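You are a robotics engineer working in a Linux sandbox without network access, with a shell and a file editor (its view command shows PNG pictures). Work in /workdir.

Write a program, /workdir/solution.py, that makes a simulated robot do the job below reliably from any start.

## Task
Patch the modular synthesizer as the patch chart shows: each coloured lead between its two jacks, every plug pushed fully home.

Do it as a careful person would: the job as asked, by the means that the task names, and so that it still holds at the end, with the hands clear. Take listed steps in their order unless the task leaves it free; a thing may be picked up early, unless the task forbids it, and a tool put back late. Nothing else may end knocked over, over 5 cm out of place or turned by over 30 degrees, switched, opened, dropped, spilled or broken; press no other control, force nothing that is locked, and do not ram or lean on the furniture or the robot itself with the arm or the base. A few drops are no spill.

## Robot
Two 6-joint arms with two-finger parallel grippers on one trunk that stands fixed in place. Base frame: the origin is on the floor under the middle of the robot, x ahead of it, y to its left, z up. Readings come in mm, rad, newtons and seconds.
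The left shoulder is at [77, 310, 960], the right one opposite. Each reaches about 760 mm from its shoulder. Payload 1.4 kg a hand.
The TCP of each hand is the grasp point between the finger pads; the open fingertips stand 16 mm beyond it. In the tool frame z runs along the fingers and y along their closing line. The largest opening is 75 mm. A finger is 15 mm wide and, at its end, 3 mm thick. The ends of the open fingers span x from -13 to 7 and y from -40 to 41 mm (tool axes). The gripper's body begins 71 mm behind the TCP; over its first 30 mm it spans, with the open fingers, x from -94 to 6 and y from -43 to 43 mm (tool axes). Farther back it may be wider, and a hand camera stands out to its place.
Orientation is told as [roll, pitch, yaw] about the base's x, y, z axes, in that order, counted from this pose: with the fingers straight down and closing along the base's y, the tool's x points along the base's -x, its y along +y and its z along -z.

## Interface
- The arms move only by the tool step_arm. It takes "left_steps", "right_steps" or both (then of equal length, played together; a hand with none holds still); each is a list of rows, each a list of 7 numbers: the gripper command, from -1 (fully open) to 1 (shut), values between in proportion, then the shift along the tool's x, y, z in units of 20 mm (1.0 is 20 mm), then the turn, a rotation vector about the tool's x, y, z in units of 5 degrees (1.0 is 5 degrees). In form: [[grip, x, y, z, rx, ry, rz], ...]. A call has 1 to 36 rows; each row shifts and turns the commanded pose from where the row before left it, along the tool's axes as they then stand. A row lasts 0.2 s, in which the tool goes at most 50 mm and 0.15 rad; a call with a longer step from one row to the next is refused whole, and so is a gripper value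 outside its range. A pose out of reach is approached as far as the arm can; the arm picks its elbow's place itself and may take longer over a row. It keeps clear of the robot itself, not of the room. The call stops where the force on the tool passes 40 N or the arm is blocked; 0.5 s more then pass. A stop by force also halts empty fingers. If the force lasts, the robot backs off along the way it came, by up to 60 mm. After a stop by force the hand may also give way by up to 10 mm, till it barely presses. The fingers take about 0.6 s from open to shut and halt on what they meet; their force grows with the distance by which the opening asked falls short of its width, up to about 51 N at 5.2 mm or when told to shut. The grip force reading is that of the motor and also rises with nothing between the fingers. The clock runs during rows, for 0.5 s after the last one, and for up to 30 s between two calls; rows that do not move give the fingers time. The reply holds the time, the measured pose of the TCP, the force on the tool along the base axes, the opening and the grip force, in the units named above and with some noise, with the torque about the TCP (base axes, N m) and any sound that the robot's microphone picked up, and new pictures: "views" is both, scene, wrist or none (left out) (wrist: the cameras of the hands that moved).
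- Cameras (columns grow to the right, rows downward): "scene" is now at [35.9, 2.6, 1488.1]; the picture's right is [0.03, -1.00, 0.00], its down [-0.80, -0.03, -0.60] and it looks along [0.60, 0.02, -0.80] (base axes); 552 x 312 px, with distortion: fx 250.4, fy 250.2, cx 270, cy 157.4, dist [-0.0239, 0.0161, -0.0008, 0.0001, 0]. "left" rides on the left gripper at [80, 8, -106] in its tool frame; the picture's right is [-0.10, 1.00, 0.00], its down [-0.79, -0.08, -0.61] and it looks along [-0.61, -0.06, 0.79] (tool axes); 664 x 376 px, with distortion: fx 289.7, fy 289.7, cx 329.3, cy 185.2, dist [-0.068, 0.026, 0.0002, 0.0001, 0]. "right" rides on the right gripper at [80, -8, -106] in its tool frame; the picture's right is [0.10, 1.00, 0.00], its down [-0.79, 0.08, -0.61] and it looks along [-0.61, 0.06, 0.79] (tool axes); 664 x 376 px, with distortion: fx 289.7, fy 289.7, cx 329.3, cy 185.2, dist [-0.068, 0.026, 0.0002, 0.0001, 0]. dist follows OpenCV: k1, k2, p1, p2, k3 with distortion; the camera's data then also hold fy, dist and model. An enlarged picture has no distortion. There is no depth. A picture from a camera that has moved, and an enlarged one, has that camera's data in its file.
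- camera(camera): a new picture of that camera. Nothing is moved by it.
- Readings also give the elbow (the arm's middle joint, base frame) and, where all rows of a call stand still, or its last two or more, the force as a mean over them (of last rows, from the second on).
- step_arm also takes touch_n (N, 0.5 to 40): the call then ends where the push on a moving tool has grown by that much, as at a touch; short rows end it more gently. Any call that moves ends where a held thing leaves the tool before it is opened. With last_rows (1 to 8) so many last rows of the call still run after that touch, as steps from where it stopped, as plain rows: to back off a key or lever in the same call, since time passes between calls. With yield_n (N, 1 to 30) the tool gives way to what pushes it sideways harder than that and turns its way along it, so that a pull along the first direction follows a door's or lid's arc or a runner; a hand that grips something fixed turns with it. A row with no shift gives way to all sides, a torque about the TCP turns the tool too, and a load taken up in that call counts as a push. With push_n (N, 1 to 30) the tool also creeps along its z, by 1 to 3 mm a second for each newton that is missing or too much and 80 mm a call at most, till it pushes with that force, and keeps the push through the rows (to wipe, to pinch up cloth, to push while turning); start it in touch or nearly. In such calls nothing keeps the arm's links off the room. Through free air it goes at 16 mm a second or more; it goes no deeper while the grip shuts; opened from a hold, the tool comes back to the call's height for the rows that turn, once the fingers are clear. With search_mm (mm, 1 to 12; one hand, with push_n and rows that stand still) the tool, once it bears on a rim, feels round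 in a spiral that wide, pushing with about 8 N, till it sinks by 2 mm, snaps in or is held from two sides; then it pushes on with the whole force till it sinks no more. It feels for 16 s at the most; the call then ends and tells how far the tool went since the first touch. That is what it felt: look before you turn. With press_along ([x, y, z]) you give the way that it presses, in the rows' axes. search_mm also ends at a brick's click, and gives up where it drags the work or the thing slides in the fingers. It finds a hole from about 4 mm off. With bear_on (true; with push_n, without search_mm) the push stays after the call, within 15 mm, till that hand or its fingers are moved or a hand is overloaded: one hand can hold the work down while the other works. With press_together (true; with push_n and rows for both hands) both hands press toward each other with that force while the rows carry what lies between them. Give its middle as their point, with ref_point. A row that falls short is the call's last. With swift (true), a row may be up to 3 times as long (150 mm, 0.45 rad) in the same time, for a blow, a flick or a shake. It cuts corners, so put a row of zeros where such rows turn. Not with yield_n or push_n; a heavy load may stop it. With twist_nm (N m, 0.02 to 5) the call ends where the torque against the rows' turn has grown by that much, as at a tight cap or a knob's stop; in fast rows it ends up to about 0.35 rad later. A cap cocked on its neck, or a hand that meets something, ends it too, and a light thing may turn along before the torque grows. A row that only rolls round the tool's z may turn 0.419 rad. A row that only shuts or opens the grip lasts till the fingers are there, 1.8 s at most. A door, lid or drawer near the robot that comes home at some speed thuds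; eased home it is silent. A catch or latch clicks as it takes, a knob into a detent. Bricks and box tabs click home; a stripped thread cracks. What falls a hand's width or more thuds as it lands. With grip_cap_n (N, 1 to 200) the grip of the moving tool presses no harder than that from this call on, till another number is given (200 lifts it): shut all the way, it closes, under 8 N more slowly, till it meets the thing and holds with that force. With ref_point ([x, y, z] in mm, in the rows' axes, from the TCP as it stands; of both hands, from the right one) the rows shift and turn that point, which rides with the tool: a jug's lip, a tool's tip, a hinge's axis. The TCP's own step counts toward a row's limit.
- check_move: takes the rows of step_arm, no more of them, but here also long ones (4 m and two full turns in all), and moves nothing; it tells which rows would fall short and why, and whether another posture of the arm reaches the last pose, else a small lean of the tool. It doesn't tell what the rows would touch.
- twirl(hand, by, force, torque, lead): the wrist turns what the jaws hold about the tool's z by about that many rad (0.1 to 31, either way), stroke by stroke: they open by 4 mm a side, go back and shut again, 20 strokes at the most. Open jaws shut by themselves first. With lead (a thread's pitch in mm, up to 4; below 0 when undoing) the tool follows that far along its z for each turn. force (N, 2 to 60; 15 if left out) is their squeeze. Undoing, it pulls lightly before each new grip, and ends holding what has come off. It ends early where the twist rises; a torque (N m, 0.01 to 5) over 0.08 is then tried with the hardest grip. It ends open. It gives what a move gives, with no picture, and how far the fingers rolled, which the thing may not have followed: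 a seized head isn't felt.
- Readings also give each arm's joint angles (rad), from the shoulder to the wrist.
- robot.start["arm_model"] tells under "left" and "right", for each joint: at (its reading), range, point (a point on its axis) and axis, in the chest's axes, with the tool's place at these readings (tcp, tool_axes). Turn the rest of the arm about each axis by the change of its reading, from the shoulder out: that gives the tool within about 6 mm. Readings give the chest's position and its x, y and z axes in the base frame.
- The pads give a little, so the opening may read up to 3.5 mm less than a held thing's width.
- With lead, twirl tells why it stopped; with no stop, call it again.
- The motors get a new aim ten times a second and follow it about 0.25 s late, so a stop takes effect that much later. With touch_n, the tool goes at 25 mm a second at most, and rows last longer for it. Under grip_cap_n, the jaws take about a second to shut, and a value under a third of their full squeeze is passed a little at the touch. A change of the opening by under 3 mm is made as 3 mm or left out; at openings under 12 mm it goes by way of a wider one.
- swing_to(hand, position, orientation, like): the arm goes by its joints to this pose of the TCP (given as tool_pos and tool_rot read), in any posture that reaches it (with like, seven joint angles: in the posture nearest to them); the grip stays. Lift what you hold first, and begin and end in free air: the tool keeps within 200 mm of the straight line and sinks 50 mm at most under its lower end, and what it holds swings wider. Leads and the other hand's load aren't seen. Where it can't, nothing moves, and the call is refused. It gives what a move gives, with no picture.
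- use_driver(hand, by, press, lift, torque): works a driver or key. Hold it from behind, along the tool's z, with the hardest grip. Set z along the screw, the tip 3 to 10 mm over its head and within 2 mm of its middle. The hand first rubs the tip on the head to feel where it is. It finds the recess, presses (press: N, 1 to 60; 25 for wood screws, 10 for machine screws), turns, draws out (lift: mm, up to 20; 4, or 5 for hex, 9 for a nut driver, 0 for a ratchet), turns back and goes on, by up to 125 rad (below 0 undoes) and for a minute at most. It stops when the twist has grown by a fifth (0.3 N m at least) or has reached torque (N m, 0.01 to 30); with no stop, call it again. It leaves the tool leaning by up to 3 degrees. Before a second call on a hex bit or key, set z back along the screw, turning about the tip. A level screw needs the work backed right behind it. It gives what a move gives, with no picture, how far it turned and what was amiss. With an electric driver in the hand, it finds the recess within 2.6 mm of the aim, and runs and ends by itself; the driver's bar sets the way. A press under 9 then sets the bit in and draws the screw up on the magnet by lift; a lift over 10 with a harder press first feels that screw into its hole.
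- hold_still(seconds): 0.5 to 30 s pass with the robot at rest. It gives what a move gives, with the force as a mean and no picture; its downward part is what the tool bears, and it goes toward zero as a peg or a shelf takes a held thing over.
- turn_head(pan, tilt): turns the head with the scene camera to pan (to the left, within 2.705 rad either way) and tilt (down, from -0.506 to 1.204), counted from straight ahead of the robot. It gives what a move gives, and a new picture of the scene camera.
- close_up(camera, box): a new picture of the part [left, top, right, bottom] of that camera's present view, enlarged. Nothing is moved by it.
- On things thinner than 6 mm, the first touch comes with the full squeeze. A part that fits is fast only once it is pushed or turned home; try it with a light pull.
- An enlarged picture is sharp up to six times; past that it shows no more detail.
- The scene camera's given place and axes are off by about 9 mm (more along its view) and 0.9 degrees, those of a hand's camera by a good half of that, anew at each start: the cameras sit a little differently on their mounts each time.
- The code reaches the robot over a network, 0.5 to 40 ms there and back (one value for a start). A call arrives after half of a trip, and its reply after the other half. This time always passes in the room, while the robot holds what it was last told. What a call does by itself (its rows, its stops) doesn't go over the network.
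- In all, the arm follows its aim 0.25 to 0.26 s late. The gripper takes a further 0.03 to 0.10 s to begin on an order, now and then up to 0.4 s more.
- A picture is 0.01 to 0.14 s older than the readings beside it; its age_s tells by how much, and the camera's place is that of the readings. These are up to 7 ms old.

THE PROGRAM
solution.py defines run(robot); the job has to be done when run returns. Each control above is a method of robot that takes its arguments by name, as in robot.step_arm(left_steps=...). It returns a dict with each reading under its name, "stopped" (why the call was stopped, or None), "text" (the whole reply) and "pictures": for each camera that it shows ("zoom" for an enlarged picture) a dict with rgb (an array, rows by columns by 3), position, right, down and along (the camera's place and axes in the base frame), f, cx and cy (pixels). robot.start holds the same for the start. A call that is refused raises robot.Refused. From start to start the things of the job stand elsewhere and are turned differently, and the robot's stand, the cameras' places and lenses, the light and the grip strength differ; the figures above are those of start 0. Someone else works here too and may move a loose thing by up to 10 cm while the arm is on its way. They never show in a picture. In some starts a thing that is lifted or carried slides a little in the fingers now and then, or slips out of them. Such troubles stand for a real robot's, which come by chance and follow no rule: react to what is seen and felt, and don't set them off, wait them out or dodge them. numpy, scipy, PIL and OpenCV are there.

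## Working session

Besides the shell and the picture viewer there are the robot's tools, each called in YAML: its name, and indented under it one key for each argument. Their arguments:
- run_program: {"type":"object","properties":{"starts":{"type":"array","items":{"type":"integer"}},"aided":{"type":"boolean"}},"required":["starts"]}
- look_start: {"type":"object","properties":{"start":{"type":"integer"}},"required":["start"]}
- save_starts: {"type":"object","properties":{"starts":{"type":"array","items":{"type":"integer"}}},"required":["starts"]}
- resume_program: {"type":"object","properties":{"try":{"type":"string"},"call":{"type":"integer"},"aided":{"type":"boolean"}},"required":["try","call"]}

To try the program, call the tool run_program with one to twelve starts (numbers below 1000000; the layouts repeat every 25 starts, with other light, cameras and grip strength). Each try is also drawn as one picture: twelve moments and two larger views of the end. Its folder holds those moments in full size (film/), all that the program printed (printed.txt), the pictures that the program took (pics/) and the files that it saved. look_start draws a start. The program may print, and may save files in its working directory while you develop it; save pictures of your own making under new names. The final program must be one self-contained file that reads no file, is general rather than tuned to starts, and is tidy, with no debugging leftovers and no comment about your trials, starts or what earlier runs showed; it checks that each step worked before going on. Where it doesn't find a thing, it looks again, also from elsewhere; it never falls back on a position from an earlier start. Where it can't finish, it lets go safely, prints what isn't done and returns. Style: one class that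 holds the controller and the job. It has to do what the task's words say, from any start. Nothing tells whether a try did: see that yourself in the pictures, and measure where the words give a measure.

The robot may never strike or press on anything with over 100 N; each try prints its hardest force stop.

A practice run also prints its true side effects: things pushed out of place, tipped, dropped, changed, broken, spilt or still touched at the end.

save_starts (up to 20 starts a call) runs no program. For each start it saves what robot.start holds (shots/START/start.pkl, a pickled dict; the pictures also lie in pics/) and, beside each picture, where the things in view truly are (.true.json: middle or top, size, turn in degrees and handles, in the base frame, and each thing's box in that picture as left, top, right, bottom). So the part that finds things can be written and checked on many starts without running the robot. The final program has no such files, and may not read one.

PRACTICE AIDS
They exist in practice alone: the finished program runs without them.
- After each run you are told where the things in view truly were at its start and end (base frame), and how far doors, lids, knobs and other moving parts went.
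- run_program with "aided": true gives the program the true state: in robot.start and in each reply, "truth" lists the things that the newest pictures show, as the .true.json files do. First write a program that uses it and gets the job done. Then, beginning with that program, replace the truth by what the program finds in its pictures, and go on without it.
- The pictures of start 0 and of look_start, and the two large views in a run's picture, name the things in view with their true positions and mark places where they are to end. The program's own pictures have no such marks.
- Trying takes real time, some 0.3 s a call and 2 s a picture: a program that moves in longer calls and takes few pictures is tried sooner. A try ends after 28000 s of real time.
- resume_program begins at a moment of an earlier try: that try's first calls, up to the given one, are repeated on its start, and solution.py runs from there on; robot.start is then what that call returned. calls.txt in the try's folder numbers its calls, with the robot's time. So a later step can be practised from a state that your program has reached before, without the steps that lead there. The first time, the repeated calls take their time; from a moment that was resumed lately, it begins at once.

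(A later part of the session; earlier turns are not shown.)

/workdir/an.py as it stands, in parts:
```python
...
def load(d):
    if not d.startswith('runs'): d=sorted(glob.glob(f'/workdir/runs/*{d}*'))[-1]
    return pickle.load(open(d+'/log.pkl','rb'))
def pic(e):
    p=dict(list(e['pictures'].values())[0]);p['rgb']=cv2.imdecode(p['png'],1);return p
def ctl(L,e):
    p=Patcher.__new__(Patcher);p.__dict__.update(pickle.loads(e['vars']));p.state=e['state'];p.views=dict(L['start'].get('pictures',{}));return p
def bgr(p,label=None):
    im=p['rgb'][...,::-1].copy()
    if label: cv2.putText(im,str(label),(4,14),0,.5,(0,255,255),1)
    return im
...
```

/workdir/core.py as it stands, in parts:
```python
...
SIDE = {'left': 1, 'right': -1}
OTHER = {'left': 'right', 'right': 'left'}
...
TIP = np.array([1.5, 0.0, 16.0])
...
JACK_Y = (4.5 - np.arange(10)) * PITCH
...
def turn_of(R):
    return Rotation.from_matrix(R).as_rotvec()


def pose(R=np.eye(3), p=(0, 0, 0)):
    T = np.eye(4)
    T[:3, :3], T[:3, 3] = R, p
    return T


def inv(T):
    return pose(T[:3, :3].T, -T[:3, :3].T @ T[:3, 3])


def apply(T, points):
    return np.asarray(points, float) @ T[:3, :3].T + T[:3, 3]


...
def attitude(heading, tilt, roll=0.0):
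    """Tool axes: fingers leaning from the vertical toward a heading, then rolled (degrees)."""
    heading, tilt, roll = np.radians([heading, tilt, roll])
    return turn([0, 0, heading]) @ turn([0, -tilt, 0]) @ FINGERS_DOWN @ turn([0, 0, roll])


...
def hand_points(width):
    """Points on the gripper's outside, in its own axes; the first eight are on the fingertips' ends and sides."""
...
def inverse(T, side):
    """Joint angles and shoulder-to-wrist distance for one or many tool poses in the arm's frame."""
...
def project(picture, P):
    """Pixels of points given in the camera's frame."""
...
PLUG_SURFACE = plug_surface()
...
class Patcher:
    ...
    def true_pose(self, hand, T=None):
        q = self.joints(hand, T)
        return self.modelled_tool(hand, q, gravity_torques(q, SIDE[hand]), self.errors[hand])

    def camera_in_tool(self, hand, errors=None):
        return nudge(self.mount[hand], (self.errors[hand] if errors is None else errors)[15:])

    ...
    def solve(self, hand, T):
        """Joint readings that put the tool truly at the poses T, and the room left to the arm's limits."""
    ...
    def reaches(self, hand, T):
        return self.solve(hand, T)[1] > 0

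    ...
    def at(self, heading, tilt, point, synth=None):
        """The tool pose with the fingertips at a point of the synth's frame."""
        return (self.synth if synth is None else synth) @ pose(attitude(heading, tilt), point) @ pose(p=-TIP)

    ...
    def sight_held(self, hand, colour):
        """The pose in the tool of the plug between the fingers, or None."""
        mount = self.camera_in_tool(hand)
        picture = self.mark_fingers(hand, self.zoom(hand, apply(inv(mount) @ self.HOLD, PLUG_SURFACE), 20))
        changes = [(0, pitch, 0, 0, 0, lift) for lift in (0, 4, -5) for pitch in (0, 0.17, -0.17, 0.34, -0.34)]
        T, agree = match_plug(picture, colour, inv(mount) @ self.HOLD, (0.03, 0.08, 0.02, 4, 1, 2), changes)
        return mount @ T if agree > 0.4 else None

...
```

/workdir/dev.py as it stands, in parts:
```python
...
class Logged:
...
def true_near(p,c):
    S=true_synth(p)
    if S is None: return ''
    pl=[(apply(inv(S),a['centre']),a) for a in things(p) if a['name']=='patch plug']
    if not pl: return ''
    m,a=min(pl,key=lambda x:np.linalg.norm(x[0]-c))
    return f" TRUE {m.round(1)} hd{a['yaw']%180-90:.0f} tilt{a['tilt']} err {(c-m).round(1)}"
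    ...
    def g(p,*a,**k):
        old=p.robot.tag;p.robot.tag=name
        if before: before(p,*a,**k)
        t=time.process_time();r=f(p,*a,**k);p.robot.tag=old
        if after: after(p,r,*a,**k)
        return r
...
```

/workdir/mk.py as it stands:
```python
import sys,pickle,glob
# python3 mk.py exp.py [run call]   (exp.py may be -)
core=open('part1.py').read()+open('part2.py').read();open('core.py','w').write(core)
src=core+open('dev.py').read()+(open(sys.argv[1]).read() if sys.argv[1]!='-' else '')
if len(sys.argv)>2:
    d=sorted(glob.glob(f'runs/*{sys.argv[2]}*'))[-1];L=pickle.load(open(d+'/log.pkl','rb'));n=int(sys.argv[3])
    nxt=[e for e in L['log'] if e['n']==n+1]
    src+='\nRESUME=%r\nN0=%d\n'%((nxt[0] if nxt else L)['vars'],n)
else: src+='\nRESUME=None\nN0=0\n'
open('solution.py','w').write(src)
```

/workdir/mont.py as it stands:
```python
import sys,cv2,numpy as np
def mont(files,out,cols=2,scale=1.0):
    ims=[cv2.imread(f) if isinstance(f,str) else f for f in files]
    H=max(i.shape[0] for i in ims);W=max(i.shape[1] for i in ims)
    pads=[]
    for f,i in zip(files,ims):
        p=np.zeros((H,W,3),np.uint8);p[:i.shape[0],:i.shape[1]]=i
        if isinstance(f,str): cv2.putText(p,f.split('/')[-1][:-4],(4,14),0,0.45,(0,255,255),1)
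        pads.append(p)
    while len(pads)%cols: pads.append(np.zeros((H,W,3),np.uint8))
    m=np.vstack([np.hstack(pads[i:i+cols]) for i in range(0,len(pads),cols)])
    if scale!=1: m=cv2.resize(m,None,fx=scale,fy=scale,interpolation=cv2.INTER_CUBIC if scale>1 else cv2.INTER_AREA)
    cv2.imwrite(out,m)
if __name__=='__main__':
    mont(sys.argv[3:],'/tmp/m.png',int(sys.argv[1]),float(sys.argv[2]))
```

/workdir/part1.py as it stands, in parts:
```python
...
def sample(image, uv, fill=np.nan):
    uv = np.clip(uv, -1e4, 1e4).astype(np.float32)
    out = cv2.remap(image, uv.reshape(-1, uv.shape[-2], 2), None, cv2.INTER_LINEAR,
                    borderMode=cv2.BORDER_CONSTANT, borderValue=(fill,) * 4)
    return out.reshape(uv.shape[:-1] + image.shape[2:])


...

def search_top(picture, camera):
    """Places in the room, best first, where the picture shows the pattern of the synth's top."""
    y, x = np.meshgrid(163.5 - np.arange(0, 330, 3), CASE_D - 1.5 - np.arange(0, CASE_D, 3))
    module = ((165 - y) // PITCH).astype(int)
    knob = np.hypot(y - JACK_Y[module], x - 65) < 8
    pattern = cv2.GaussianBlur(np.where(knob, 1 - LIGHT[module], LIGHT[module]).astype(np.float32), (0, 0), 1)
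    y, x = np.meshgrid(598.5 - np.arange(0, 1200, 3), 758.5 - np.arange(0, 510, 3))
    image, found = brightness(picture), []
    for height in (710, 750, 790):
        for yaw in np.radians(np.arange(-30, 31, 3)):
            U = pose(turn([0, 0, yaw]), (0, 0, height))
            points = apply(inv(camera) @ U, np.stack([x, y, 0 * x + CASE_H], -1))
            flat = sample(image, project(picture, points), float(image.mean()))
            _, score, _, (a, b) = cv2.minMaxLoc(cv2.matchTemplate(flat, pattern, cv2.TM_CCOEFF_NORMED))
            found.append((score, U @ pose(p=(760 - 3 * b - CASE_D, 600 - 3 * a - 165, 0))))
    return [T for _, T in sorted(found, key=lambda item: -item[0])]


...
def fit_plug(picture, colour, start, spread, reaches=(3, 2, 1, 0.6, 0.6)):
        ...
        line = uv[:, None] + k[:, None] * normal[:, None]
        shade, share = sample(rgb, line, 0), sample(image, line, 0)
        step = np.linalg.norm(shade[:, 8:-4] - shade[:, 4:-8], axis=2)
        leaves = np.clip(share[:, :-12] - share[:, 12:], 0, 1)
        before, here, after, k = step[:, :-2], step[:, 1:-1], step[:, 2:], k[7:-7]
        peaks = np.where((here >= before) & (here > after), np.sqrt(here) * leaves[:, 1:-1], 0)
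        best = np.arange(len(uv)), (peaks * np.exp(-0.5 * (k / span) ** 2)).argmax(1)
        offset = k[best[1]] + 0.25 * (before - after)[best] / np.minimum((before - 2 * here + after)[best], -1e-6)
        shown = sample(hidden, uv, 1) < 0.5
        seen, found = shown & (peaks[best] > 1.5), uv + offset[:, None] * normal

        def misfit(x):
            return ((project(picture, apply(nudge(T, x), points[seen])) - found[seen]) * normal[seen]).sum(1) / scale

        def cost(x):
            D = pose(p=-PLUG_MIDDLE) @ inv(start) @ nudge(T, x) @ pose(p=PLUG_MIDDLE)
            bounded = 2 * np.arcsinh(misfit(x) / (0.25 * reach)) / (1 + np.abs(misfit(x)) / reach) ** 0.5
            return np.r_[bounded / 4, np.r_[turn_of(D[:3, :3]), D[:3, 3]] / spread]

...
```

View /tmp/m.png

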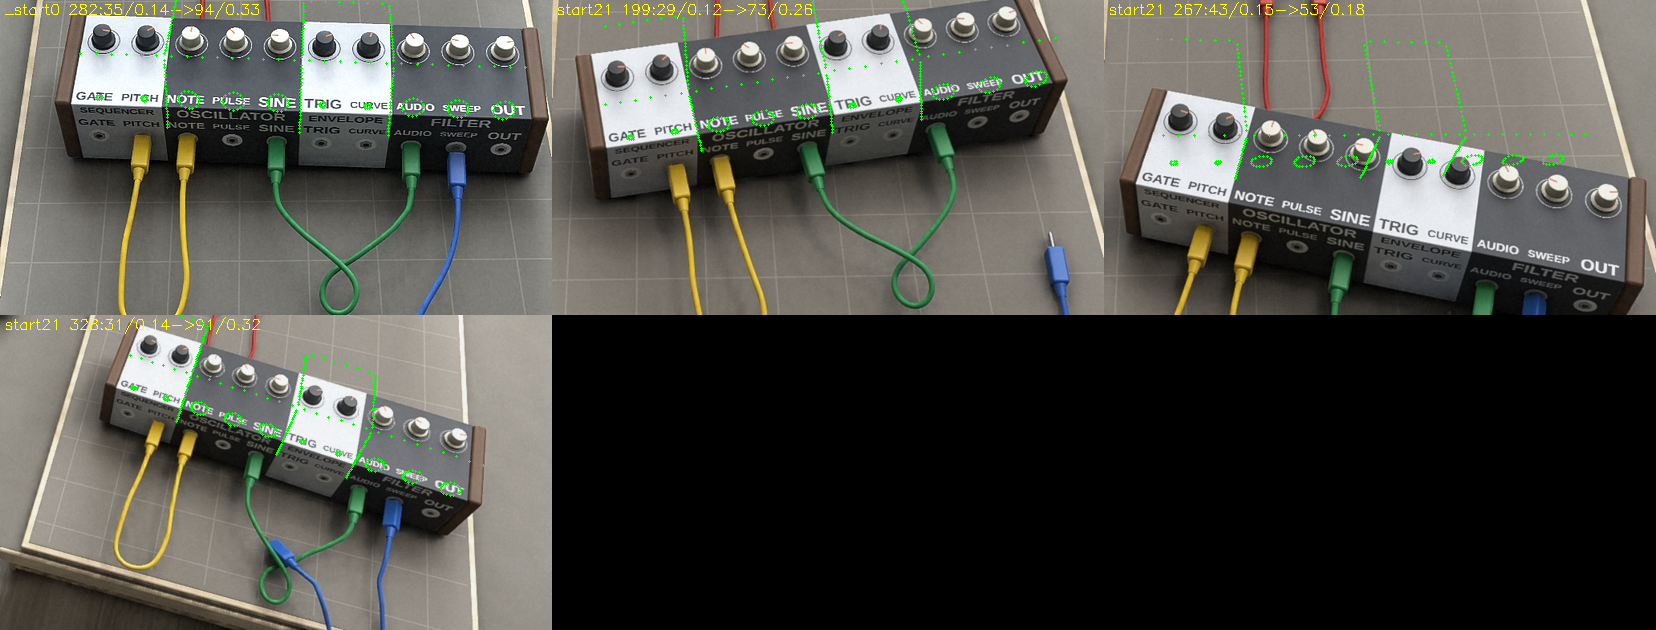

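```bash
cd /workdir && cat /tmp/hd.py; cat /tmp/pl.py; time python3 /tmp/hd.py 022 2>&1 | tail -70
```

```text
exec(open('/workdir/an.py').read())
ims=[]
for c in pickle.load(open('/tmp/held.pkl','rb')):
    if not c['first'] and not c['run'].endswith('start3'): continue
    p=Patcher.__new__(Patcher);p.__dict__.update(pickle.loads(c['vars']));p.state=c['state']
    P=dict(c['pic']);P['rgb']=cv2.imdecode(P['png'],1);p.zoom=lambda *a:P
    fp=fit_plug;info=[]
    def fit_plug(*a,**k):
        r=fp(*a,**k);info.append(float(round(r[1],2)));return r
    t=time.time();r=p.sight_held(c['hand'],c['colour']);fit_plug=fp
    D=pose(attitude(0,30))@pose(p=-TIP)@r if r is not None else np.eye(4)
    print(c['run'],c['n'],c['colour'],info[:5],len(info),max(info),D[:3,3].round(1),np.degrees(turn_of(D[:3,:3])).round(1),round(time.time()-t,1))
    if r is not None and (len(info)>1):
        im=bgr(P);im[P['fingers']>0]//=2;uv=project(P,apply(inv(p.camera_in_tool(c['hand']))@r,PLUG_SURFACE));cv2.polylines(im,[cv2.convexHull(np.int32(uv))],True,(255,255,255))
        im=im[::-1,::-1][:,180:480].copy();cv2.putText(im,f"{c['run']} {c['n']} {max(info)}",(4,14),0,.5,(0,255,255),1);ims.append(im)
if ims: mont(ims[:15],'/tmp/m.png',5,.9)
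exec(open('/workdir/an.py').read())
ims=[]
for c in pickle.load(open('/tmp/plugs.pkl','rb')):
    p=Patcher.__new__(Patcher);p.__dict__.update(pickle.loads(c['vars']));p.state=c['state']
    P=dict(c['pic']);P['rgb']=cv2.imdecode(P['png'],1);p.zoom=lambda *a:P
    fp=fit_plug;info=[]
    def fit_plug(*a,**k):
        r=fp(*a,**k);info.append(float(round(r[1],2)));return r
    t=time.time();r=p.sight_plug(c['hand'],c['colour'],c['guess']);fit_plug=fp
    print(c['run'],c['n'],c['colour'],'true',c['true'].round(0),c['tilt'],info,None if r is None else f"{(apply(inv(p.synth)@r,[-11.5,0,0])-c['true']).round(1)} {np.degrees([np.arcsin(r[2,1]),-np.arcsin(r[2,0])]).round(0)}",round(time.time()-t,1))
020_start0 40 yellow [0.64, 0.52, 0.63, 0.5, 0.47] 15 0.64 [15.8  0.   0.9] [ 0.3 -4.1 -0.6] 1.1
020_start0 76 yellow [0.74] 1 0.74 [16.5  0.3  0.5] [-0.1  7.2  0.4] 0.1
020_start0 228 green [0.68, 0.56, 0.68, 0.5, 0.46] 15 0.68 [14.2  0.2  2.5] [-0.2 -4.3 -0.7] 1.1
020_start0 254 green [0.74] 1 0.74 [13.9  0.2  0.2] [ 0.2  6.8 -0.9] 0.1
020_start0 310 red [0.61, 0.55, 0.62, 0.34, 0.47] 15 0.62 [14.5  0.1  3.9] [ 0.  -4.7 -0.2] 1.2
020_start0 345 red [0.68, 0.68, 0.66, 0.34, 0.39] 15 0.68 [16.3  0.3  1.7] [0.2 2.9 0.1] 1.1
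020_start0 413 red [0.36, 0.32, 0.29, 0.55, 0.27] 15 0.61 [14.2 -0.  -3.8] [-0.6 11.8 -0.4] 1.2
020_start10 40 green [0.65, 0.57, 0.64, 0.34, 0.5] 15 0.65 [15.4  0.7  3.1] [ 0.1 -3.1  0.9] 1.2
020_start10 68 green [0.76] 1 0.76 [16.5  0.7  0.6] [0.  6.7 0.6] 0.1
020_start10 174 yellow [0.53, 0.51, 0.53, 0.35, 0.37] 15 0.53 [15.1 -0.1  3.7] [-0.3 -2.6  0.3] 1.1
020_start10 227 yellow [0.59, 0.61, 0.64, 0.43, 0.39] 15 0.64 [16.1 -0.1  1.1] [0.2 0.4 0.4] 1.2
020_start10 260 yellow [0.57, 0.61, 0.57, 0.45, 0.34] 15 0.61 [17.8  0.1  2.1] [0.5 0.9 0.6] 1.1
020_start10 298 blue [0.62, 0.53, 0.62, 0.31, 0.45] 15 0.62 [15.3  0.7  2.5] [ 0.  -2.2  1. ] 1.1
020_start10 349 blue [0.65, 0.64, 0.63, 0.43, 0.42] 15 0.65 [17.2  0.7  1.6] [0.1 0.4 1. ] 1.0
020_start10 438 red [0.67, 0.66, 0.67, 0.49, 0.33] 15 0.67 [14.1 -0.1  2.5] [ 0.1 -0.5  0.4] 1.1
020_start10 460 red [0.67, 0.66, 0.67, 0.53, 0.33] 15 0.67 [15.  -0.1  1.7] [0.  1.1 0.3] 1.1
020_start10 482 red [0.64, 0.64, 0.65, 0.38, 0.35] 15 0.65 [16.3 -0.1  2. ] [-0.2  0.9  0.2] 1.1
020_start21 40 green [0.62, 0.42, 0.61, 0.21, 0.38] 15 0.64 [15.9 -0.7  3.8] [ 0.  -4.2 -0.2] 1.1
020_start21 65 green [0.61, 0.62, 0.63, 0.25, 0.45] 15 0.63 [17.2 -0.7  1.6] [-0.3  0.7 -0.2] 1.1
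020_start21 89 green [0.69, 0.68, 0.39, 0.68, 0.14] 15 0.69 [16.7 -0.6  0.9] [-0.5  6.5 -0.3] 1.1
020_start21 140 yellow [0.64, 0.65, 0.63, 0.26, 0.41] 15 0.65 [16.6 -0.7  2.9] [-0.  -2.8 -0.3] 1.2
020_start21 167 yellow [0.69, 0.69, 0.35, 0.57, 0.27] 15 0.69 [11.8 -0.7  1.3] [ 0.1  5.4 -0.4] 1.4
020_start21 208 blue [0.63, 0.64, 0.62, 0.19, 0.29] 15 0.64 [15.5 -0.6  2.6] [-0.  -1.7 -0.2] 1.1
020_start21 287 blue [0.61, 0.61, 0.61, 0.3, 0.33] 15 0.61 [15.6 -0.7  1.6] [ 0.1  0.3 -0.5] 1.0
020_start21 389 blue [0.64, 0.67, 0.62, 0.2, 0.37] 15 0.67 [17.4 -0.6  1.3] [-0.4  2.3 -0.2] 1.1
020_start21 453 blue [0.28, 0.34, 0.24, 0.61, 0.23] 15 0.61 [18.5 -0.5  0.6] [ 1.  17.6 -0.6] 1.3
020_start6 41 yellow [0.64, 0.57, 0.64, 0.47, 0.39] 15 0.64 [15.   0.1  1.6] [0.3 0.3 0.7] 1.0
020_start6 80 yellow [0.59, 0.61, 0.38, 0.47, 0.33] 15 0.61 [18.1 -0.2  3.1] [ 0.1  2.7 -0. ] 1.0
020_start6 219 green [0.66, 0.61, 0.59, 0.39, 0.54] 15 0.66 [12.4  1.2  4. ] [-0.4 -2.9  0.9] 1.2
020_start6 255 green [0.62, 0.62, 0.65, 0.36, 0.3] 15 0.65 [14.8  1.1  1.5] [0.2 1.4 0.9] 1.1
020_start6 354 green [0.64, 0.69, 0.65, 0.37, 0.3] 15 0.69 [13.6  1.3  3. ] [-0.6 -0.9  1.1] 1.1
020_start6 465 green [0.63, 0.64, 0.61, 0.45, 0.49] 15 0.64 [14.7  1.4  3.1] [-0.6 -1.1  1.2] 1.1
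020_start6 494 green [0.62, 0.63, 0.39, 0.62, 0.23] 15 0.63 [16.8 -0.1  1. ] [-0.1  6.3  0.1] 1.0
020_start6 574 red [0.62, 0.61, 0.44, 0.36, 0.32] 15 0.62 [15.9  0.1  1.9] [0.2 2.  0.7] 1.1
021_start3 40 green [0.54, 0.33, 0.52, 0.1, 0.29] 15 0.54 [15.5  0.8  4. ] [ 0.4 -3.7 -0.6] 1.1
021_start3 62 green [0.62, 0.58, 0.57, 0.04, 0.33] 15 0.62 [15.5  0.8  4. ] [ 0.2 -3.6 -0.4] 1.0
021_start3 84 green [0.59, 0.6, 0.57, 0.06, 0.33] 15 0.6 [15.5  0.8  4. ] [ 0.4 -3.7 -0.4] 1.1
021_start3 108 green [0.62, 0.58, 0.59, 0.06, 0.31] 15 0.62 [15.4  0.8  4. ] [ 0.2 -3.6 -0.5] 1.1
021_start3 132 green [0.6, 0.59, 0.57, 0.1, 0.34] 15 0.6 [15.3  0.8  4. ] [ 0.1 -3.3 -0.4] 1.2
021_start3 160 green [0.62, 0.58, 0.57, 0.1, 0.35] 15 0.62 [15.3  0.8  4. ] [ 0.  -3.2 -0.5] 1.1
021_start3 184 green [0.58, 0.54, 0.54, 0.1, 0.36] 15 0.58 [16.5  0.9  3.6] [ 0.1 -3.8 -0.3] 1.1
real	0m43.978s
user	0m43.429s
sys	0m0.222s
```

```bash
cd /workdir && cat > /tmp/hd2.py <<'E'
exec(open('/workdir/an.py').read())
# held regression straight from logs: python3 /tmp/hd2.py run...   shows pictures with the fitted outline
ims=[];seen=set()
for run in sys.argv[1:]:
  for d in sorted(glob.glob(f'/workdir/runs/{run}*')):
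    L=pickle.load(open(d+'/log.pkl','rb'));log=L['log']
    txt=open(d+'/printed.txt').read()
    import re
    st=[(int(a),c) for a,c in re.findall(r'\[(\d+) t\d+\] START_PLUG (\w+)',txt)]
    for e in log:
        if e['tag']!='sight_held': continue
        n0,col=[s for s in st if s[0]<e['n']][-1]
        p=ctl(L,e);P=pic(e);p.zoom=lambda *a:P;h=e['kw']['camera']
        r=p.sight_held(h,col)
        D=pose(attitude(0,30))@pose(p=-TIP)@r if r is not None else np.eye(4)
        pitch=np.degrees(turn_of(D[:3,:3]))[1]
        tr=''
        for x in log[log.index(e):][:2]:
            if x.get('truth'):
                t=x['truth'];t=t['things'] if isinstance(t,dict) else t
                c=(p.true_pose(h)@p.HOLD)[:3,3];pl=[a for a in t if a['name']=='patch plug']
                if pl: a=min(pl,key=lambda a:np.linalg.norm(np.array(a['centre'])-c-[0,0,0]));tr=a['tilt']
        print(d[-11:],e['n'],col,D[:3,3].round(1),np.degrees(turn_of(D[:3,:3])).round(1),'true pitch',90-tr if tr!='' else '', 'hand',round(np.degrees(np.arccos(-p.true_pose(h)[2,2]))-30,1))
        if r is None or abs(pitch)>9:
            im=bgr(P)
            if r is not None: uv=project(P,apply(inv(p.camera_in_tool(h))@r,PLUG_SURFACE));cv2.polylines(im,[cv2.convexHull(np.int32(uv))],True,(255,255,255))
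            im=im[::-1,::-1][:,150:510].copy();cv2.putText(im,f"{d[-7:]} {e['n']} {pitch:.0f}",(4,14),0,.5,(0,255,255),1);ims.append(im)
if ims: mont(ims[:15],'/tmp/m.png',5,.9)
E
time python3 /tmp/hd2.py 022
```

```text
/022_start0 40 yellow [17.3  0.3  2.2] [ 0.4 -0.8 -0.2] true pitch -3 hand 0.0
/022_start0 70 yellow [13.4  0.3 -4.9] [ 0.9 23.1 -0.2] true pitch 1 hand 0.2
/022_start0 81 yellow [16.2  0.4  3.6] [0.6 2.4 0.2] true pitch -22 hand 23.5
/022_start0 92 yellow [16.4  0.5  3.5] [0.6 1.9 0.6] true pitch -1 hand 3.2
/022_start0 101 yellow [17.   0.5  3.3] [0.3 1.5 0.5] true pitch 0 hand 2.1
/022_start0 117 yellow [15.4  0.6  2.5] [0.4 2.2 0.6] true pitch 1 hand 0.5
/022_start0 156 green [13.4  0.5  0.7] [-0.1  1.1 -0.1] true pitch 0 hand 0.1
/022_start0 191 green [16.1  0.9  1.8] [-0.4  2.3  0.6] true pitch 2 hand 0.4
/022_start0 231 blue [13.6  0.2  0.8] [ 0.2  1.4 -0.8] true pitch 0 hand -0.0
/022_start0 242 blue [13.8  0.4  0.7] [ 0.2  1.3 -0.4] true pitch 0 hand 0.9
/022_start0 253 blue [13.7  0.2  0.8] [-0.   1.2 -0.7] true pitch -1 hand 1.7
/022_start0 264 blue [13.7  0.3  0.8] [-0.2  1.2 -0.7] true pitch -1 hand 1.7
/022_start0 322 blue [16.6  0.2  2. ] [-0.5 -0.1 -0.7] true pitch -1 hand 0.4
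/022_start0 337 blue [16.4  0.2  2.1] [-0.2 -0.3 -0.8] true pitch -1 hand 0.0
/022_start0 354 blue [16.5  0.3  2.1] [-0.2 -0.3 -0.7] true pitch -1 hand 0.7
/022_start0 363 blue [16.3  0.2  2.2] [-0.2 -0.2 -0.8] true pitch -2 hand 1.7
022_start10 40 green [13.4  0.6  2.2] [-0.3 -0.2  0.7] true pitch -1 hand 0.3
022_start10 53 green [13.4  0.6  2.2] [-0.3 -0.2  0.7] true pitch -1 hand 0.6
022_start10 81 green [17.1  0.6  4.4] [ 0.5 -1.4  0.3] true pitch -1 hand 0.4
022_start10 119 yellow [15.6  0.2  3.5] [ 0.2 -2.7  0.8] true pitch -4 hand 0.1
022_start10 156 yellow [18.3  0.1  4.8] [-0.1 -1.   0.4] true pitch -2 hand 0.4
022_start10 167 yellow [18.6  0.2  3.6] [-0.3  1.2  0.7] true pitch 1 hand -0.4
022_start10 222 blue [14.5  0.6  0.8] [-0.3  1.3  0.8] true pitch 1 hand -0.1
022_start10 263 blue [15.   0.6  1.8] [-0.2 -0.3  0.8] true pitch -1 hand 0.1
022_start21 40 green [14.7 -0.6  2.9] [ 0.1 -0.7 -0.1] true pitch -2 hand 0.3
022_start21 67 green [15.2 -0.6  2.5] [ 0.1  1.7 -0.4] true pitch 1 hand 0.4
022_start21 105 yellow [16.9 -0.6  2.4] [ 0.1 -0.7 -0.3] true pitch -2 hand 0.6
022_start21 132 yellow [ 7.7 -0.5  1.2] [-0.1  6.7 -0.1] true pitch 6 hand 0.1
022_start21 174 blue [14.4 -0.7  2.2] [ 0.1 -0.1 -0.4] true pitch -1 hand 0.1
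022_start21 185 blue [16.6 -0.5  1.3] [ 0.2 -1.  -0.3] true pitch -1 hand 1.0
022_start21 194 blue [16.2 -0.6  1.6] [-0.3 -1.5 -0.5] true pitch 0 hand -0.2
022_start21 209 blue [17.3 -0.7  2. ] [ 0.1 -0.3 -0.5] true pitch -1 hand 0.2
022_start21 224 blue [17.2 -0.7  2.1] [-0.  -0.3 -0.3] true pitch -1 hand 0.4
022_start21 307 blue [18.2 -0.3  3.5] [ 0.7 19.5 -0.3] true pitch 17 hand -0.2
022_start21 324 blue [0. 0. 0.] [0. 0. 0.] true pitch 0 hand 21.5
022_start21 382 blue [14.4 -0.5  2. ] [ 0.2  6.6 -0.1] true pitch 7 hand 0.1
022_start21 397 blue [16.4 -0.6  1.3] [ 0.   6.1 -0.5] true pitch 0 hand 7.2
022_start21 408 blue [16.4 -0.6  1.3] [ 0.   6.1 -0.5] true pitch 0 hand 6.4
022_start21 425 blue [16.3 -0.6  1.4] [-0.1  6.  -0.5] true pitch 0 hand 7.2
/022_start6 41 yellow [18.4  0.1  2.2] [ 0.3 -0.4  0.4] true pitch -2 hand 0.3
/022_start6 92 yellow [17.1  0.   2.1] [-0.1 -0.3  0.3] true pitch -2 hand 0.4
/022_start6 136 green [14.4  0.2  3. ] [ 0.2 -0.7  0.7] true pitch -2 hand 0.6
/022_start6 167 green [14.3  0.2  2. ] [-0.   1.7  0.5] true pitch 0 hand 0.4
/022_start6 253 blue [14.9  0.   2.4] [-0.2 -2.2  0.2] true pitch -3 hand 0.4
/022_start6 289 blue [14.1  0.2  3.6] [-0.3  2.4  0.7] true pitch 0 hand 0.7
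/022_start6 359 red [14.9  0.2  0.9] [0.3 0.3 0.7] true pitch -2 hand 0.2
real	0m43.528s
user	0m42.959s
sys	0m0.220s
```

View /tmp/m.png

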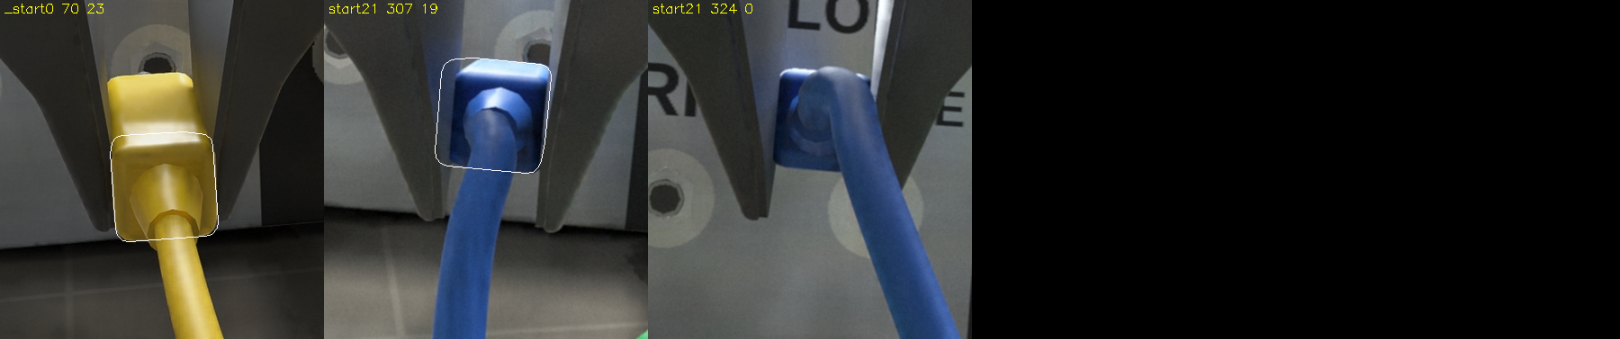

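```bash
cd /workdir && cp part1.py old/part1_022.py && cp part2.py old/part2_022.py && python3 /tmp/pl.py > /tmp/pl_before.txt 2>&1; python3 - <<'E'
s=open('part1.py').read()
s=s.replace("""        shown = sample(hidden, uv, 1) < 0.5
        seen, found = shown & (peaks[best] > 1.5), uv + offset[:, None] * normal
""","""        shown, found = sample(hidden, uv, 1) < 0.5, uv + offset[:, None] * normal
        seen = shown & (peaks[best] > 1.5) & (sample(image, found + 3 * scale * normal, 0) < 0.6)
""")
s=s.replace("""def search_top(picture, camera):""","""def search_top(picture, camera, heights):""").replace("for height in (710, 750, 790):","for height in heights:")
open('part1.py','w').write(s)
E
python3 mk.py -; python3 /tmp/pl.py > /tmp/pl_after.txt 2>&1; paste -d'\n' /tmp/pl_before.txt /tmp/pl_after.txt | sed 's/\[0\.[^]]*\]\( \[\| None\)/\1/' | cut -c1-150 | head -120; python3 /tmp/hd2.py 022
```

```text
_start0 35 yellow true [-64. 170.   4.] 96  [-0.1  0.4  0.6] [-0. -4.] 0.2
_start0 35 yellow true [-64. 170.   4.] 96  [-0.1  0.4  0.6] [-0. -4.] 0.1
_start0 71 yellow true [-67. 233.  -5.] 85  [-1.5  1.6 -1.2] [-18.   4.] 0.1
_start0 71 yellow true [-67. 233.  -5.] 85  [-1.5  1.6 -1.2] [-18.   4.] 0.1
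_start0 223 green true [ -64. -168.    4.] 95  [ 2.  -0.2 -1.3] [-0. -5.] 0.1
_start0 223 green true [ -64. -168.    4.] 95  [ 2.  -0.2 -1.3] [-0. -5.] 0.2
_start0 249 green true [ -69. -233.   -5.] 85  [ 0.4 -2.  -0.8] [15.  5.] 0.3
_start0 249 green true [ -69. -233.   -5.] 85  [ 0.4 -2.  -0.8] [15.  5.] 0.3
_start0 305 red true [-63. 171.   4.] 96  [ 2.2 -0.7 -0.9] [ 1. -5.] 0.2
_start0 305 red true [-63. 171.   4.] 96  [ 2.2 -0.7 -0.9] [ 1. -5.] 0.1
_start0 340 red true [-65. 232.  -6.] 89  [0.5 1.1 0.1] [-9.  3.] 0.2
_start0 340 red true [-65. 232.  -6.] 89  [0.5 1.1 0.1] [-9.  3.] 0.2
_start0 370 red true [-50.  37.   7.] 76  [ 2.5 -4.9 -2.6] [49. 11.] 0.5
_start0 370 red true [-50.  37.   7.] 76  [ 2.5 -4.9 -2.6] [49. 11.] 0.5
_start0 378 red true [-50.  37.   7.] 76  [ 2.  -4.3 -2. ] [49. 12.] 0.7
_start0 378 red true [-50.  37.   7.] 76  [ 2.  -4.3 -2. ] [49. 12.] 0.6
_start0 407 red true [-61.  47.   7.] 76  [ 2.9 -3.5 -1.9] [32. 12.] 0.3
_start0 407 red true [-61.  47.   7.] 76  [ 2.9 -3.5 -1.9] [32. 12.] 0.3
start10 35 green true [ -51. -171.    3.] 94  [ 0.3  0.2 -1.4] [-0. -4.] 0.2
start10 35 green true [ -51. -171.    3.] 94  [ 0.3  0.2 -1.4] [-0. -4.] 0.1
start10 63 green true [ -60. -232.   -5.] 85  [-0.6 -2.9 -1.3] [16.  5.] 0.2
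start10 63 green true [ -60. -232.   -5.] 85  [-0.6 -2.9 -1.3] [16.  5.] 0.1
start10 169 yellow true [-55. 169.   3.] 94  [-1.1 -0.2 -0. ] [ 2. -1.] 0.1
start10 169 yellow true [-55. 169.   3.] 94  [-1.1 -0.2 -0. ] [ 2. -1.] 0.1
start10 197 yellow true [-61. 232.  -5.] 85  [-1.7  3.  -0.8] [-14.   4.] 0.4
start10 197 yellow true [-61. 232.  -5.] 85  [-1.6  3.1 -0.9] [-15.   4.] 0.4
start10 204 yellow true [-59. 232.  -5.] 85  [-1.6  3.8 -0.7] [-17.   4.] 0.4
start10 204 yellow true [-59. 232.  -5.] 85  [-1.6  3.7 -0.7] [-17.   4.] 0.3
start10 222 yellow true [-42. 142.   3.] 90  [-0.5 -0.2 -0. ] [-5.  1.] 0.2
start10 222 yellow true [-42. 142.   3.] 90  [-0.5 -0.2 -0. ] [-5.  1.] 0.2
start10 255 yellow true [-35. 121.   3.] 90  [-0.6  0.1 -0.2] [-14.   0.] 0.3
start10 255 yellow true [-35. 121.   3.] 90  [-0.6  0.1 -0.2] [-14.   0.] 0.3
start10 293 blue true [ -52. -169.    3.] 93  [-1.3  1.3 -1.4] [-1. -3.] 0.1
start10 293 blue true [ -52. -169.    3.] 93  [-1.3  1.3 -1.4] [-1. -3.] 0.2
start10 344 blue true [ -43. -182.    2.] 90  [ 2.3 -1.4 -1.7] [ 1. -0.] 0.1
start10 344 blue true [ -43. -182.    2.] 90  [ 2.3 -1.4 -1.7] [ 1. -0.] 0.1
start10 433 red true [-54. 171.   3.] 92  [-1.5 -0.7 -0.9] [ 0. -1.] 0.2
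start10 433 red true [-54. 171.   3.] 92  [-1.5 -0.7 -0.9] [ 0. -1.] 0.1
start10 455 red true [-54. 148.   2.] 90  [-0.1  0.2 -0.9] [-2. -0.] 0.1
start10 455 red true [-54. 148.   2.] 90  [-0.1  0.2 -0.9] [-2. -0.] 0.1
start10 477 red true [-54. 152.   2.] 90  [-2.6 -2.3 -0.2] [1. 1.] 0.1
start10 477 red true [-54. 152.   2.] 90  [-2.6 -2.3 -0.2] [1. 1.] 0.1
start21 35 green true [ -63. -173.    3.] 95  [ 2.   1.5 -1.2] [-0. -4.] 0.1
start21 35 green true [ -63. -173.    3.] 95  [ 2.   1.5 -1.2] [-0. -4.] 0.1
start21 60 green true [-26. -82.   2.] 90  [-0.2  0.2  0.5] [-1.  2.] 0.1
start21 60 green true [-26. -82.   2.] 90  [-0.2  0.2  0.5] [-1.  2.] 0.1
start21 84 green true [ -69. -233.   -5.] 85  [-2.5 -0.8 -1.4] [16.  5.] 0.3
start21 84 green true [ -69. -233.   -5.] 85  [-2.5 -0.8 -1.4] [16.  5.] 0.2
start21 135 yellow true [-55. 168.   3.] 94  [ 3.4 -0.6  0.4] [-0. -2.] 0.1
start21 135 yellow true [-55. 168.   3.] 94  [ 3.4 -0.6  0.4] [-0. -2.] 0.1
start21 161 yellow true [-61. 232.  -5.] 85  [ 7.1  9.  -4.5] [-10.   2.] 1.5
start21 161 yellow true [-61. 232.  -5.] 85  [ 7.1  8.9 -4.4] [-10.   2.] 1.4
start21 203 blue true [ -58. -172.    3.] 93  [-0.2  2.  -1.4] [-0. -1.] 0.1
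start21 203 blue true [ -58. -172.    3.] 93  [-0.2  2.  -1.4] [-0. -1.] 0.1
start21 282 blue true [ -53. -119.    2.] 90  [ 1.5  1.4 -1.2] [0. 1.] 0.1
start21 282 blue true [ -53. -119.    2.] 90  [ 1.5  1.4 -1.2] [0. 1.] 0.1
start21 384 blue true [ -60. -235.   -5.] 86  [-3.9 -0.3 -1.8] [12.  4.] 0.1
start21 384 blue true [ -60. -235.   -5.] 86  [-3.9 -0.3 -1.8] [12.  4.] 0.1
start21 448 blue true [-64. -38.   6.] 73  [ 2.4  4.3 -2.2] [-7. 15.] 0.2
start21 448 blue true [-64. -38.   6.] 73  [ 2.4  4.3 -2.2] [-7. 15.] 0.2
_start6 35 yellow true [-45. 170.   3.] 94  [-1.4  0.5 -0.7] [-0. -1.] 0.1
_start6 35 yellow true [-45. 170.   3.] 94  [-1.4  0.5 -0.7] [-0. -1.] 0.1
_start6 74 yellow true [-53. 231.  -5.] 85  [-1.6  1.6 -2.5] [-13.   6.] 0.2
_start6 74 yellow true [-53. 231.  -5.] 85  [-1.7  1.5 -2.5] [-13.   6.] 0.1
_start6 214 green true [ -59. -168.    3.] 94  [ 3.6 -0.9 -1.8] [ 0. -3.] 0.2
_start6 214 green true [ -59. -168.    3.] 94  [ 3.6 -0.9 -1.8] [ 0. -3.] 0.1
_start6 250 green true [-26. -74.   2.] 90  [ 2.2  0.5 -0.3] [-1. -0.] 0.1
_start6 250 green true [-26. -74.   2.] 90  [ 2.2  0.5 -0.3] [-1. -0.] 0.1
_start6 349 green true [-51. -82.   3.] 93  [ 2.5  0.9 -1.1] [-0. -3.] 0.1
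_start6 349 green true [-51. -82.   3.] 93  [ 2.5  0.9 -1.1] [-0. -3.] 0.1
_start6 460 green true [-50. -85.   3.] 93  [ 3.1 -0.3 -1. ] [-1. -3.] 0.1
_start6 460 green true [-50. -85.   3.] 93  [ 3.1 -0.3 -1. ] [-1. -3.] 0.1
_start6 489 green true [ -81. -229.   -5.] 85  [ 1.7 -7.4  0.5] [15.  5.] 0.2
_start6 489 green true [ -81. -229.   -5.] 85  [ 1.7 -7.4  0.5] [15.  5.] 0.2
_start6 569 red true [-35. 172.   2.] 90  [ 1.4 -0.7 -1.8] [-0.  1.] 0.1
_start6 569 red true [-35. 172.   2.] 90  [ 1.4 -0.7 -1.8] [-0.  1.] 0.1
/022_start0 40 yellow [17.3  0.3  2.2] [ 0.4 -0.8 -0.2] true pitch -3 hand 0.0
/022_start0 70 yellow [16.3  0.4  3.6] [0.4 1.9 0.4] true pitch 1 hand 0.2
/022_start0 81 yellow [16.3  0.5  3.6] [0.2 2.1 0.3] true pitch -22 hand 23.5
/022_start0 92 yellow [16.4  0.5  3.5] [0.6 1.9 0.6] true pitch -1 hand 3.2
/022_start0 101 yellow [16.8  0.5  3.4] [0.4 1.6 0.5] true pitch 0 hand 2.1
/022_start0 117 yellow [15.4  0.6  2.5] [0.4 2.2 0.6] true pitch 1 hand 0.5
/022_start0 156 green [13.4  0.5  0.7] [-0.1  1.1 -0.1] true pitch 0 hand 0.1
/022_start0 191 green [15.9  0.9  1.9] [-0.5  2.5  0.7] true pitch 2 hand 0.4
/022_start0 231 blue [13.6  0.3  0.8] [ 0.2  1.4 -0.5] true pitch 0 hand -0.0
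/022_start0 242 blue [13.8  0.4  0.7] [ 0.2  1.3 -0.4] true pitch 0 hand 0.9
/022_start0 253 blue [13.7  0.3  0.8] [-0.   1.2 -0.7] true pitch -1 hand 1.7
/022_start0 264 blue [13.7  0.3  0.8] [-0.2  1.2 -0.7] true pitch -1 hand 1.7
/022_start0 322 blue [16.6  0.2  2. ] [-0.5 -0.1 -0.7] true pitch -1 hand 0.4
/022_start0 337 blue [16.3  0.2  2.1] [-0.2 -0.2 -0.8] true pitch -1 hand 0.0
/022_start0 354 blue [16.5  0.3  2.1] [-0.2 -0.4 -0.7] true pitch -1 hand 0.7
/022_start0 363 blue [16.2  0.2  2.2] [-0.2 -0.1 -0.8] true pitch -2 hand 1.7
022_start10 40 green [13.4  0.6  2.2] [-0.3 -0.2  0.7] true pitch -1 hand 0.3
022_start10 53 green [13.4  0.6  2.2] [-0.3 -0.2  0.7] true pitch -1 hand 0.6
022_start10 81 green [16.8  0.6  4.5] [ 0.6 -1.2  0.3] true pitch -1 hand 0.4
022_start10 119 yellow [15.6  0.2  3.5] [ 0.2 -2.7  0.8] true pitch -4 hand 0.1
022_start10 156 yellow [18.3  0.1  4.8] [-0.1 -1.   0.4] true pitch -2 hand 0.4
022_start10 167 yellow [18.5  0.2  3.8] [-0.8  1.   0.7] true pitch 1 hand -0.4
022_start10 222 blue [14.5  0.6  0.8] [-0.3  1.3  0.8] true pitch 1 hand -0.1
022_start10 263 blue [14.9  0.6  1.9] [-0.2 -0.2  0.9] true pitch -1 hand 0.1
022_start21 40 green [14.7 -0.6  2.9] [ 0.1 -0.7 -0.1] true pitch -2 hand 0.3
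022_start21 67 green [15.2 -0.6  2.5] [ 0.1  1.7 -0.3] true pitch 1 hand 0.4
022_start21 105 yellow [16.9 -0.6  2.4] [ 0.1 -0.7 -0.3] true pitch -2 hand 0.6
022_start21 132 yellow [ 7.8 -0.5  1.2] [-0.2  6.6 -0.2] true pitch 6 hand 0.1
022_start21 174 blue [14.3 -0.6  2.2] [ 0.1 -0.1 -0.2] true pitch -1 hand 0.1
022_start21 185 blue [16.5 -0.4  1.4] [ 0.2 -1.  -0.2] true pitch -1 hand 1.0
022_start21 194 blue [14.8 -0.6  2.1] [-0.1 -0.6 -0.2] true pitch 0 hand -0.2
022_start21 209 blue [17.2 -0.6  2.1] [ 0.  -0.2 -0.2] true pitch -1 hand 0.2
022_start21 224 blue [17.1 -0.6  2.1] [-0.  -0.3 -0.1] true pitch -1 hand 0.4
022_start21 307 blue [18.2 -0.4  3.5] [ 0.7 19.4 -0.4] true pitch 17 hand -0.2
022_start21 324 blue [25.6 -0.  -1. ] [ 0.3 21.1  0. ] true pitch 0 hand 21.5
022_start21 382 blue [13.1 -0.5  2.5] [0.3 7.3 0.1] true pitch 7 hand 0.1
022_start21 397 blue [16.6 -0.6  1.3] [ 0.   6.  -0.5] true pitch 0 hand 7.2
022_start21 408 blue [16.4 -0.7  1.3] [ 0.   6.  -0.7] true pitch 0 hand 6.4
022_start21 425 blue [16.4 -0.6  1.3] [ 0.   6.1 -0.5] true pitch 0 hand 7.2
/022_start6 41 yellow [18.4  0.1  2.2] [ 0.3 -0.4  0.4] true pitch -2 hand 0.3
/022_start6 92 yellow [17.1  0.   2.1] [-0.1 -0.3  0.3] true pitch -2 hand 0.4
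/022_start6 136 green [14.4  0.2  3. ] [ 0.2 -0.7  0.7] true pitch -2 hand 0.6
/022_start6 167 green [14.5  0.1  1.9] [-0.   1.5  0.5] true pitch 0 hand 0.4
/022_start6 253 blue [14.9  0.   2.4] [-0.2 -2.2  0.2] true pitch -3 hand 0.4
/022_start6 289 blue [14.1  0.2  3.6] [-0.3  2.4  0.7] true pitch 0 hand 0.7
/022_start6 359 red [14.9  0.2  0.9] [0.2 0.3 0.7] true pitch -2 hand 0.2
```

```bash
cd /workdir && python3 - <<'E'
exec(open('an.py').read())
L=load('022_start6');p=ctl(L,L['log'][30])
for h in SIDE: p.errors[h]*=0
for yc in (80,30,-20,-70,-120):
    p.synth=p.board=pose(p=(450,yc,753))
    for jack in (0,1,2,5,7,8):
      for hand,side in SIDE.items():
        o=OTHER[hand];out=[]
        push=p.at(0,55,(-19,JACK_Y[jack],29));pin=p.at(0,30,(-20,JACK_Y[jack],30))
        if not p.reaches(hand,push) or not p.reaches(hand,pin): continue
        for hd,tilt,d in ((80,45,60),(80,45,75),(80,52,60),(70,45,75),(70,45,90),(60,45,90),(60,45,110),(55,45,130)):
            y=JACK_Y[jack]-side*d
            if abs(y)>=168: out.append('   -    ');continue
            T=p.at(hd*side,tilt,(27,y,70));st=inverse(inv(p.base[o])@T,SIDE[o])[1]
            a=apply(T,hand_points(0));g=[]
            for U in (push,pin):
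                from scipy.spatial import ConvexHull
                pts=hand_points(24);parts=[pts[:48],pts[24:64],pts[64:]]
                def dense(P):
                    i,j=np.triu_indices(len(P),1);return np.concatenate([P[i]+(P[j]-P[i])*t for t in (0,.25,.5,.75,1)])
                from scipy.spatial import cKDTree
                A=np.concatenate([dense(x) for x in parts]);g.append(cKDTree(apply(U,A)).query(apply(T,A))[0].min())
            out.append(f"{st:.0f}/{min(g):3.0f}{'*' if p.solve(o,T)[1]<min(.05,(510-st)/100-.001) else ' '}")
        if out.count('   -    ')<8: print(yc,jack,hand[0],*out)
E
```

```text
80 0 l 488/  2  479/ 16  464/ 12  466/ 10  456/ 24  447/ 20  434/ 39  418/ 57 
80 1 l 468/  2  459/ 16  444/ 12  445/ 10  436/ 24  426/ 20  414/ 39  398/ 57 
80 2 l 449/  2  441/ 16  426/ 12  425/ 10  417/ 24  406/ 20  395/ 39  379/ 57 
80 5 l 403/  2  397/ 16  383/ 12  378/ 10  372/ 24  357/ 20  349/ 39  335/ 57 
80 5 r 375/  2  375/ 16  363/ 12  349/ 10  349/ 24  326/ 20  326/ 39  316/ 57 
80 7 l 383/  2  380/ 16  366/ 12  358/ 10     -        -        -        -    
80 7 r 384/  2  381/ 16  367/ 12  359/ 10  356/ 24  337/ 20  332/ 39  320/ 57 
80 8 r 393/  2  389/ 16  374/ 12  368/ 10  363/ 24  346/ 20  340/ 39  327/ 57 
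30 0 l 458/  2  449/ 16  435/ 12  435/ 10  426/ 24  416/ 20  404/ 39  388/ 57 
30 1 l 440/  2  432/ 16  417/ 12  416/ 10  408/ 24  396/ 20  385/ 39  370/ 57 
30 2 l 423/  2  416/ 16  402/ 12  399/ 10  392/ 24  379/ 20  369/ 39  355/ 57 
30 2 r 376/  2  378/ 16  368/ 12  350/ 10     -        -        -        -    
30 5 l 387/  2  383/ 16  369/ 12  361/ 10  358/ 24  340/ 20  335/ 39  322/ 57 
30 5 r 381/  2  379/ 16  365/ 12  355/ 10  353/ 24  333/ 20  329/ 39  318/ 57 
30 7 l 376/  2  375/ 16  362/ 12  350/ 10     -        -        -        -    
30 7 r 399/  2  394/ 16  379/ 12  374/ 10  369/ 24  352/ 20  345/ 39  332/ 57 
30 8 r 411/  2  405/ 16  391/ 12  387/ 10  381/ 24  366/ 20  358/ 39  343/ 57 
-20 0 l 431/  2  424/ 16  409/ 12  407/ 10  400/ 24  387/ 20  377/ 39  362/ 57 
-20 1 l 416/  2  409/ 16  394/ 12  391/ 10  385/ 24  371/ 20  362/ 39  347/ 57 
-20 2 l 402/  2  397/ 16  382/ 12  377/ 10  372/ 24  356/ 20  349/ 39  335/ 57 
-20 2 r 375/  2  375/ 16  363/ 12  349/ 10     -        -        -        -    
-20 5 l 377/  2  376/ 16  363/ 12  352/ 10  350/ 24  329/ 20  327/ 39  316/ 57 
-20 5 r 393/  2  389/ 16  375/ 12  368/ 10  364/ 24  347/ 20  340/ 39  327/ 57 
-20 7 l 375/  2  377/ 16  366/ 12  349/ 10     -        -        -        -    
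-20 7 r 419/  2  412/ 16  397/ 12  395/ 10  388/ 24  374/ 20  365/ 39  350/ 57 
-20 8 r 435/  2  427/ 16  412/ 12  411/ 10  403/ 24  391/ 20  380/ 39  365/ 57 
-70 0 l 408/  2  403/ 16  388/ 12  384/ 10  378/ 24  363/ 20  355/ 39  341/ 57 
-70 1 l 396/  2  392/ 16  377/ 12  371/ 10  366/ 24  350/ 20  343/ 39  330/ 57 
-70 2 l 387/  2  383/ 16  369/ 12  361/ 10  358/ 24  339/ 20  334/ 39  322/ 57 
-70 2 r 381/  2  379/ 16  365/ 12  356/ 10     -        -        -        -    
-70 5 l 375/  2  375/ 16  364/ 12  349/ 10  349/ 24  326/ 20  327/ 39  317/ 57 
-70 5 r 412/  2  406/ 16  391/ 12  387/ 10  381/ 24  367/ 20  358/ 39  344/ 57 
-70 7 r 444/  2  436/ 16  421/ 12  420/ 10  412/ 24  400/ 20  389/ 39  374/ 57 
-70 8 r 462/  2  453/ 16  439/ 12  439/ 10  430/ 24  420/ 20  408/ 39  392/ 57 
-120 0 l 391/  2  387/ 16  373/ 12  366/ 10  361/ 24  344/ 20  338/ 39  325/ 57 
-120 1 l 383/  2  380/ 16  366/ 12  357/ 10  354/ 24  335/ 20  331/ 39  319/ 57 
-120 2 l 377/  2  376/ 16  363/ 12  351/ 10  350/ 24  329/ 20  327/ 39  316/ 57 
-120 2 r 394/  2  389/ 16  375/ 12  369/ 10     -        -        -        -    
-120 5 l 379/  2  382/ 16  373/ 12  354/ 10  356/ 24  330/ 20  334/ 39  327/ 57 
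-120 5 r 435/  2  428/ 16  413/ 12  411/ 10  404/ 24  391/ 20  381/ 39  366/ 57 
-120 7 r 472/  2  463/ 16  449/ 12  449/ 10  440/ 24  431/ 20  418/ 39  402/ 57 
-120 8 r 493/  2  483/ 16  469/ 12  471/ 10  461/ 24  452/ 20  439/ 39  423/ 57 
```

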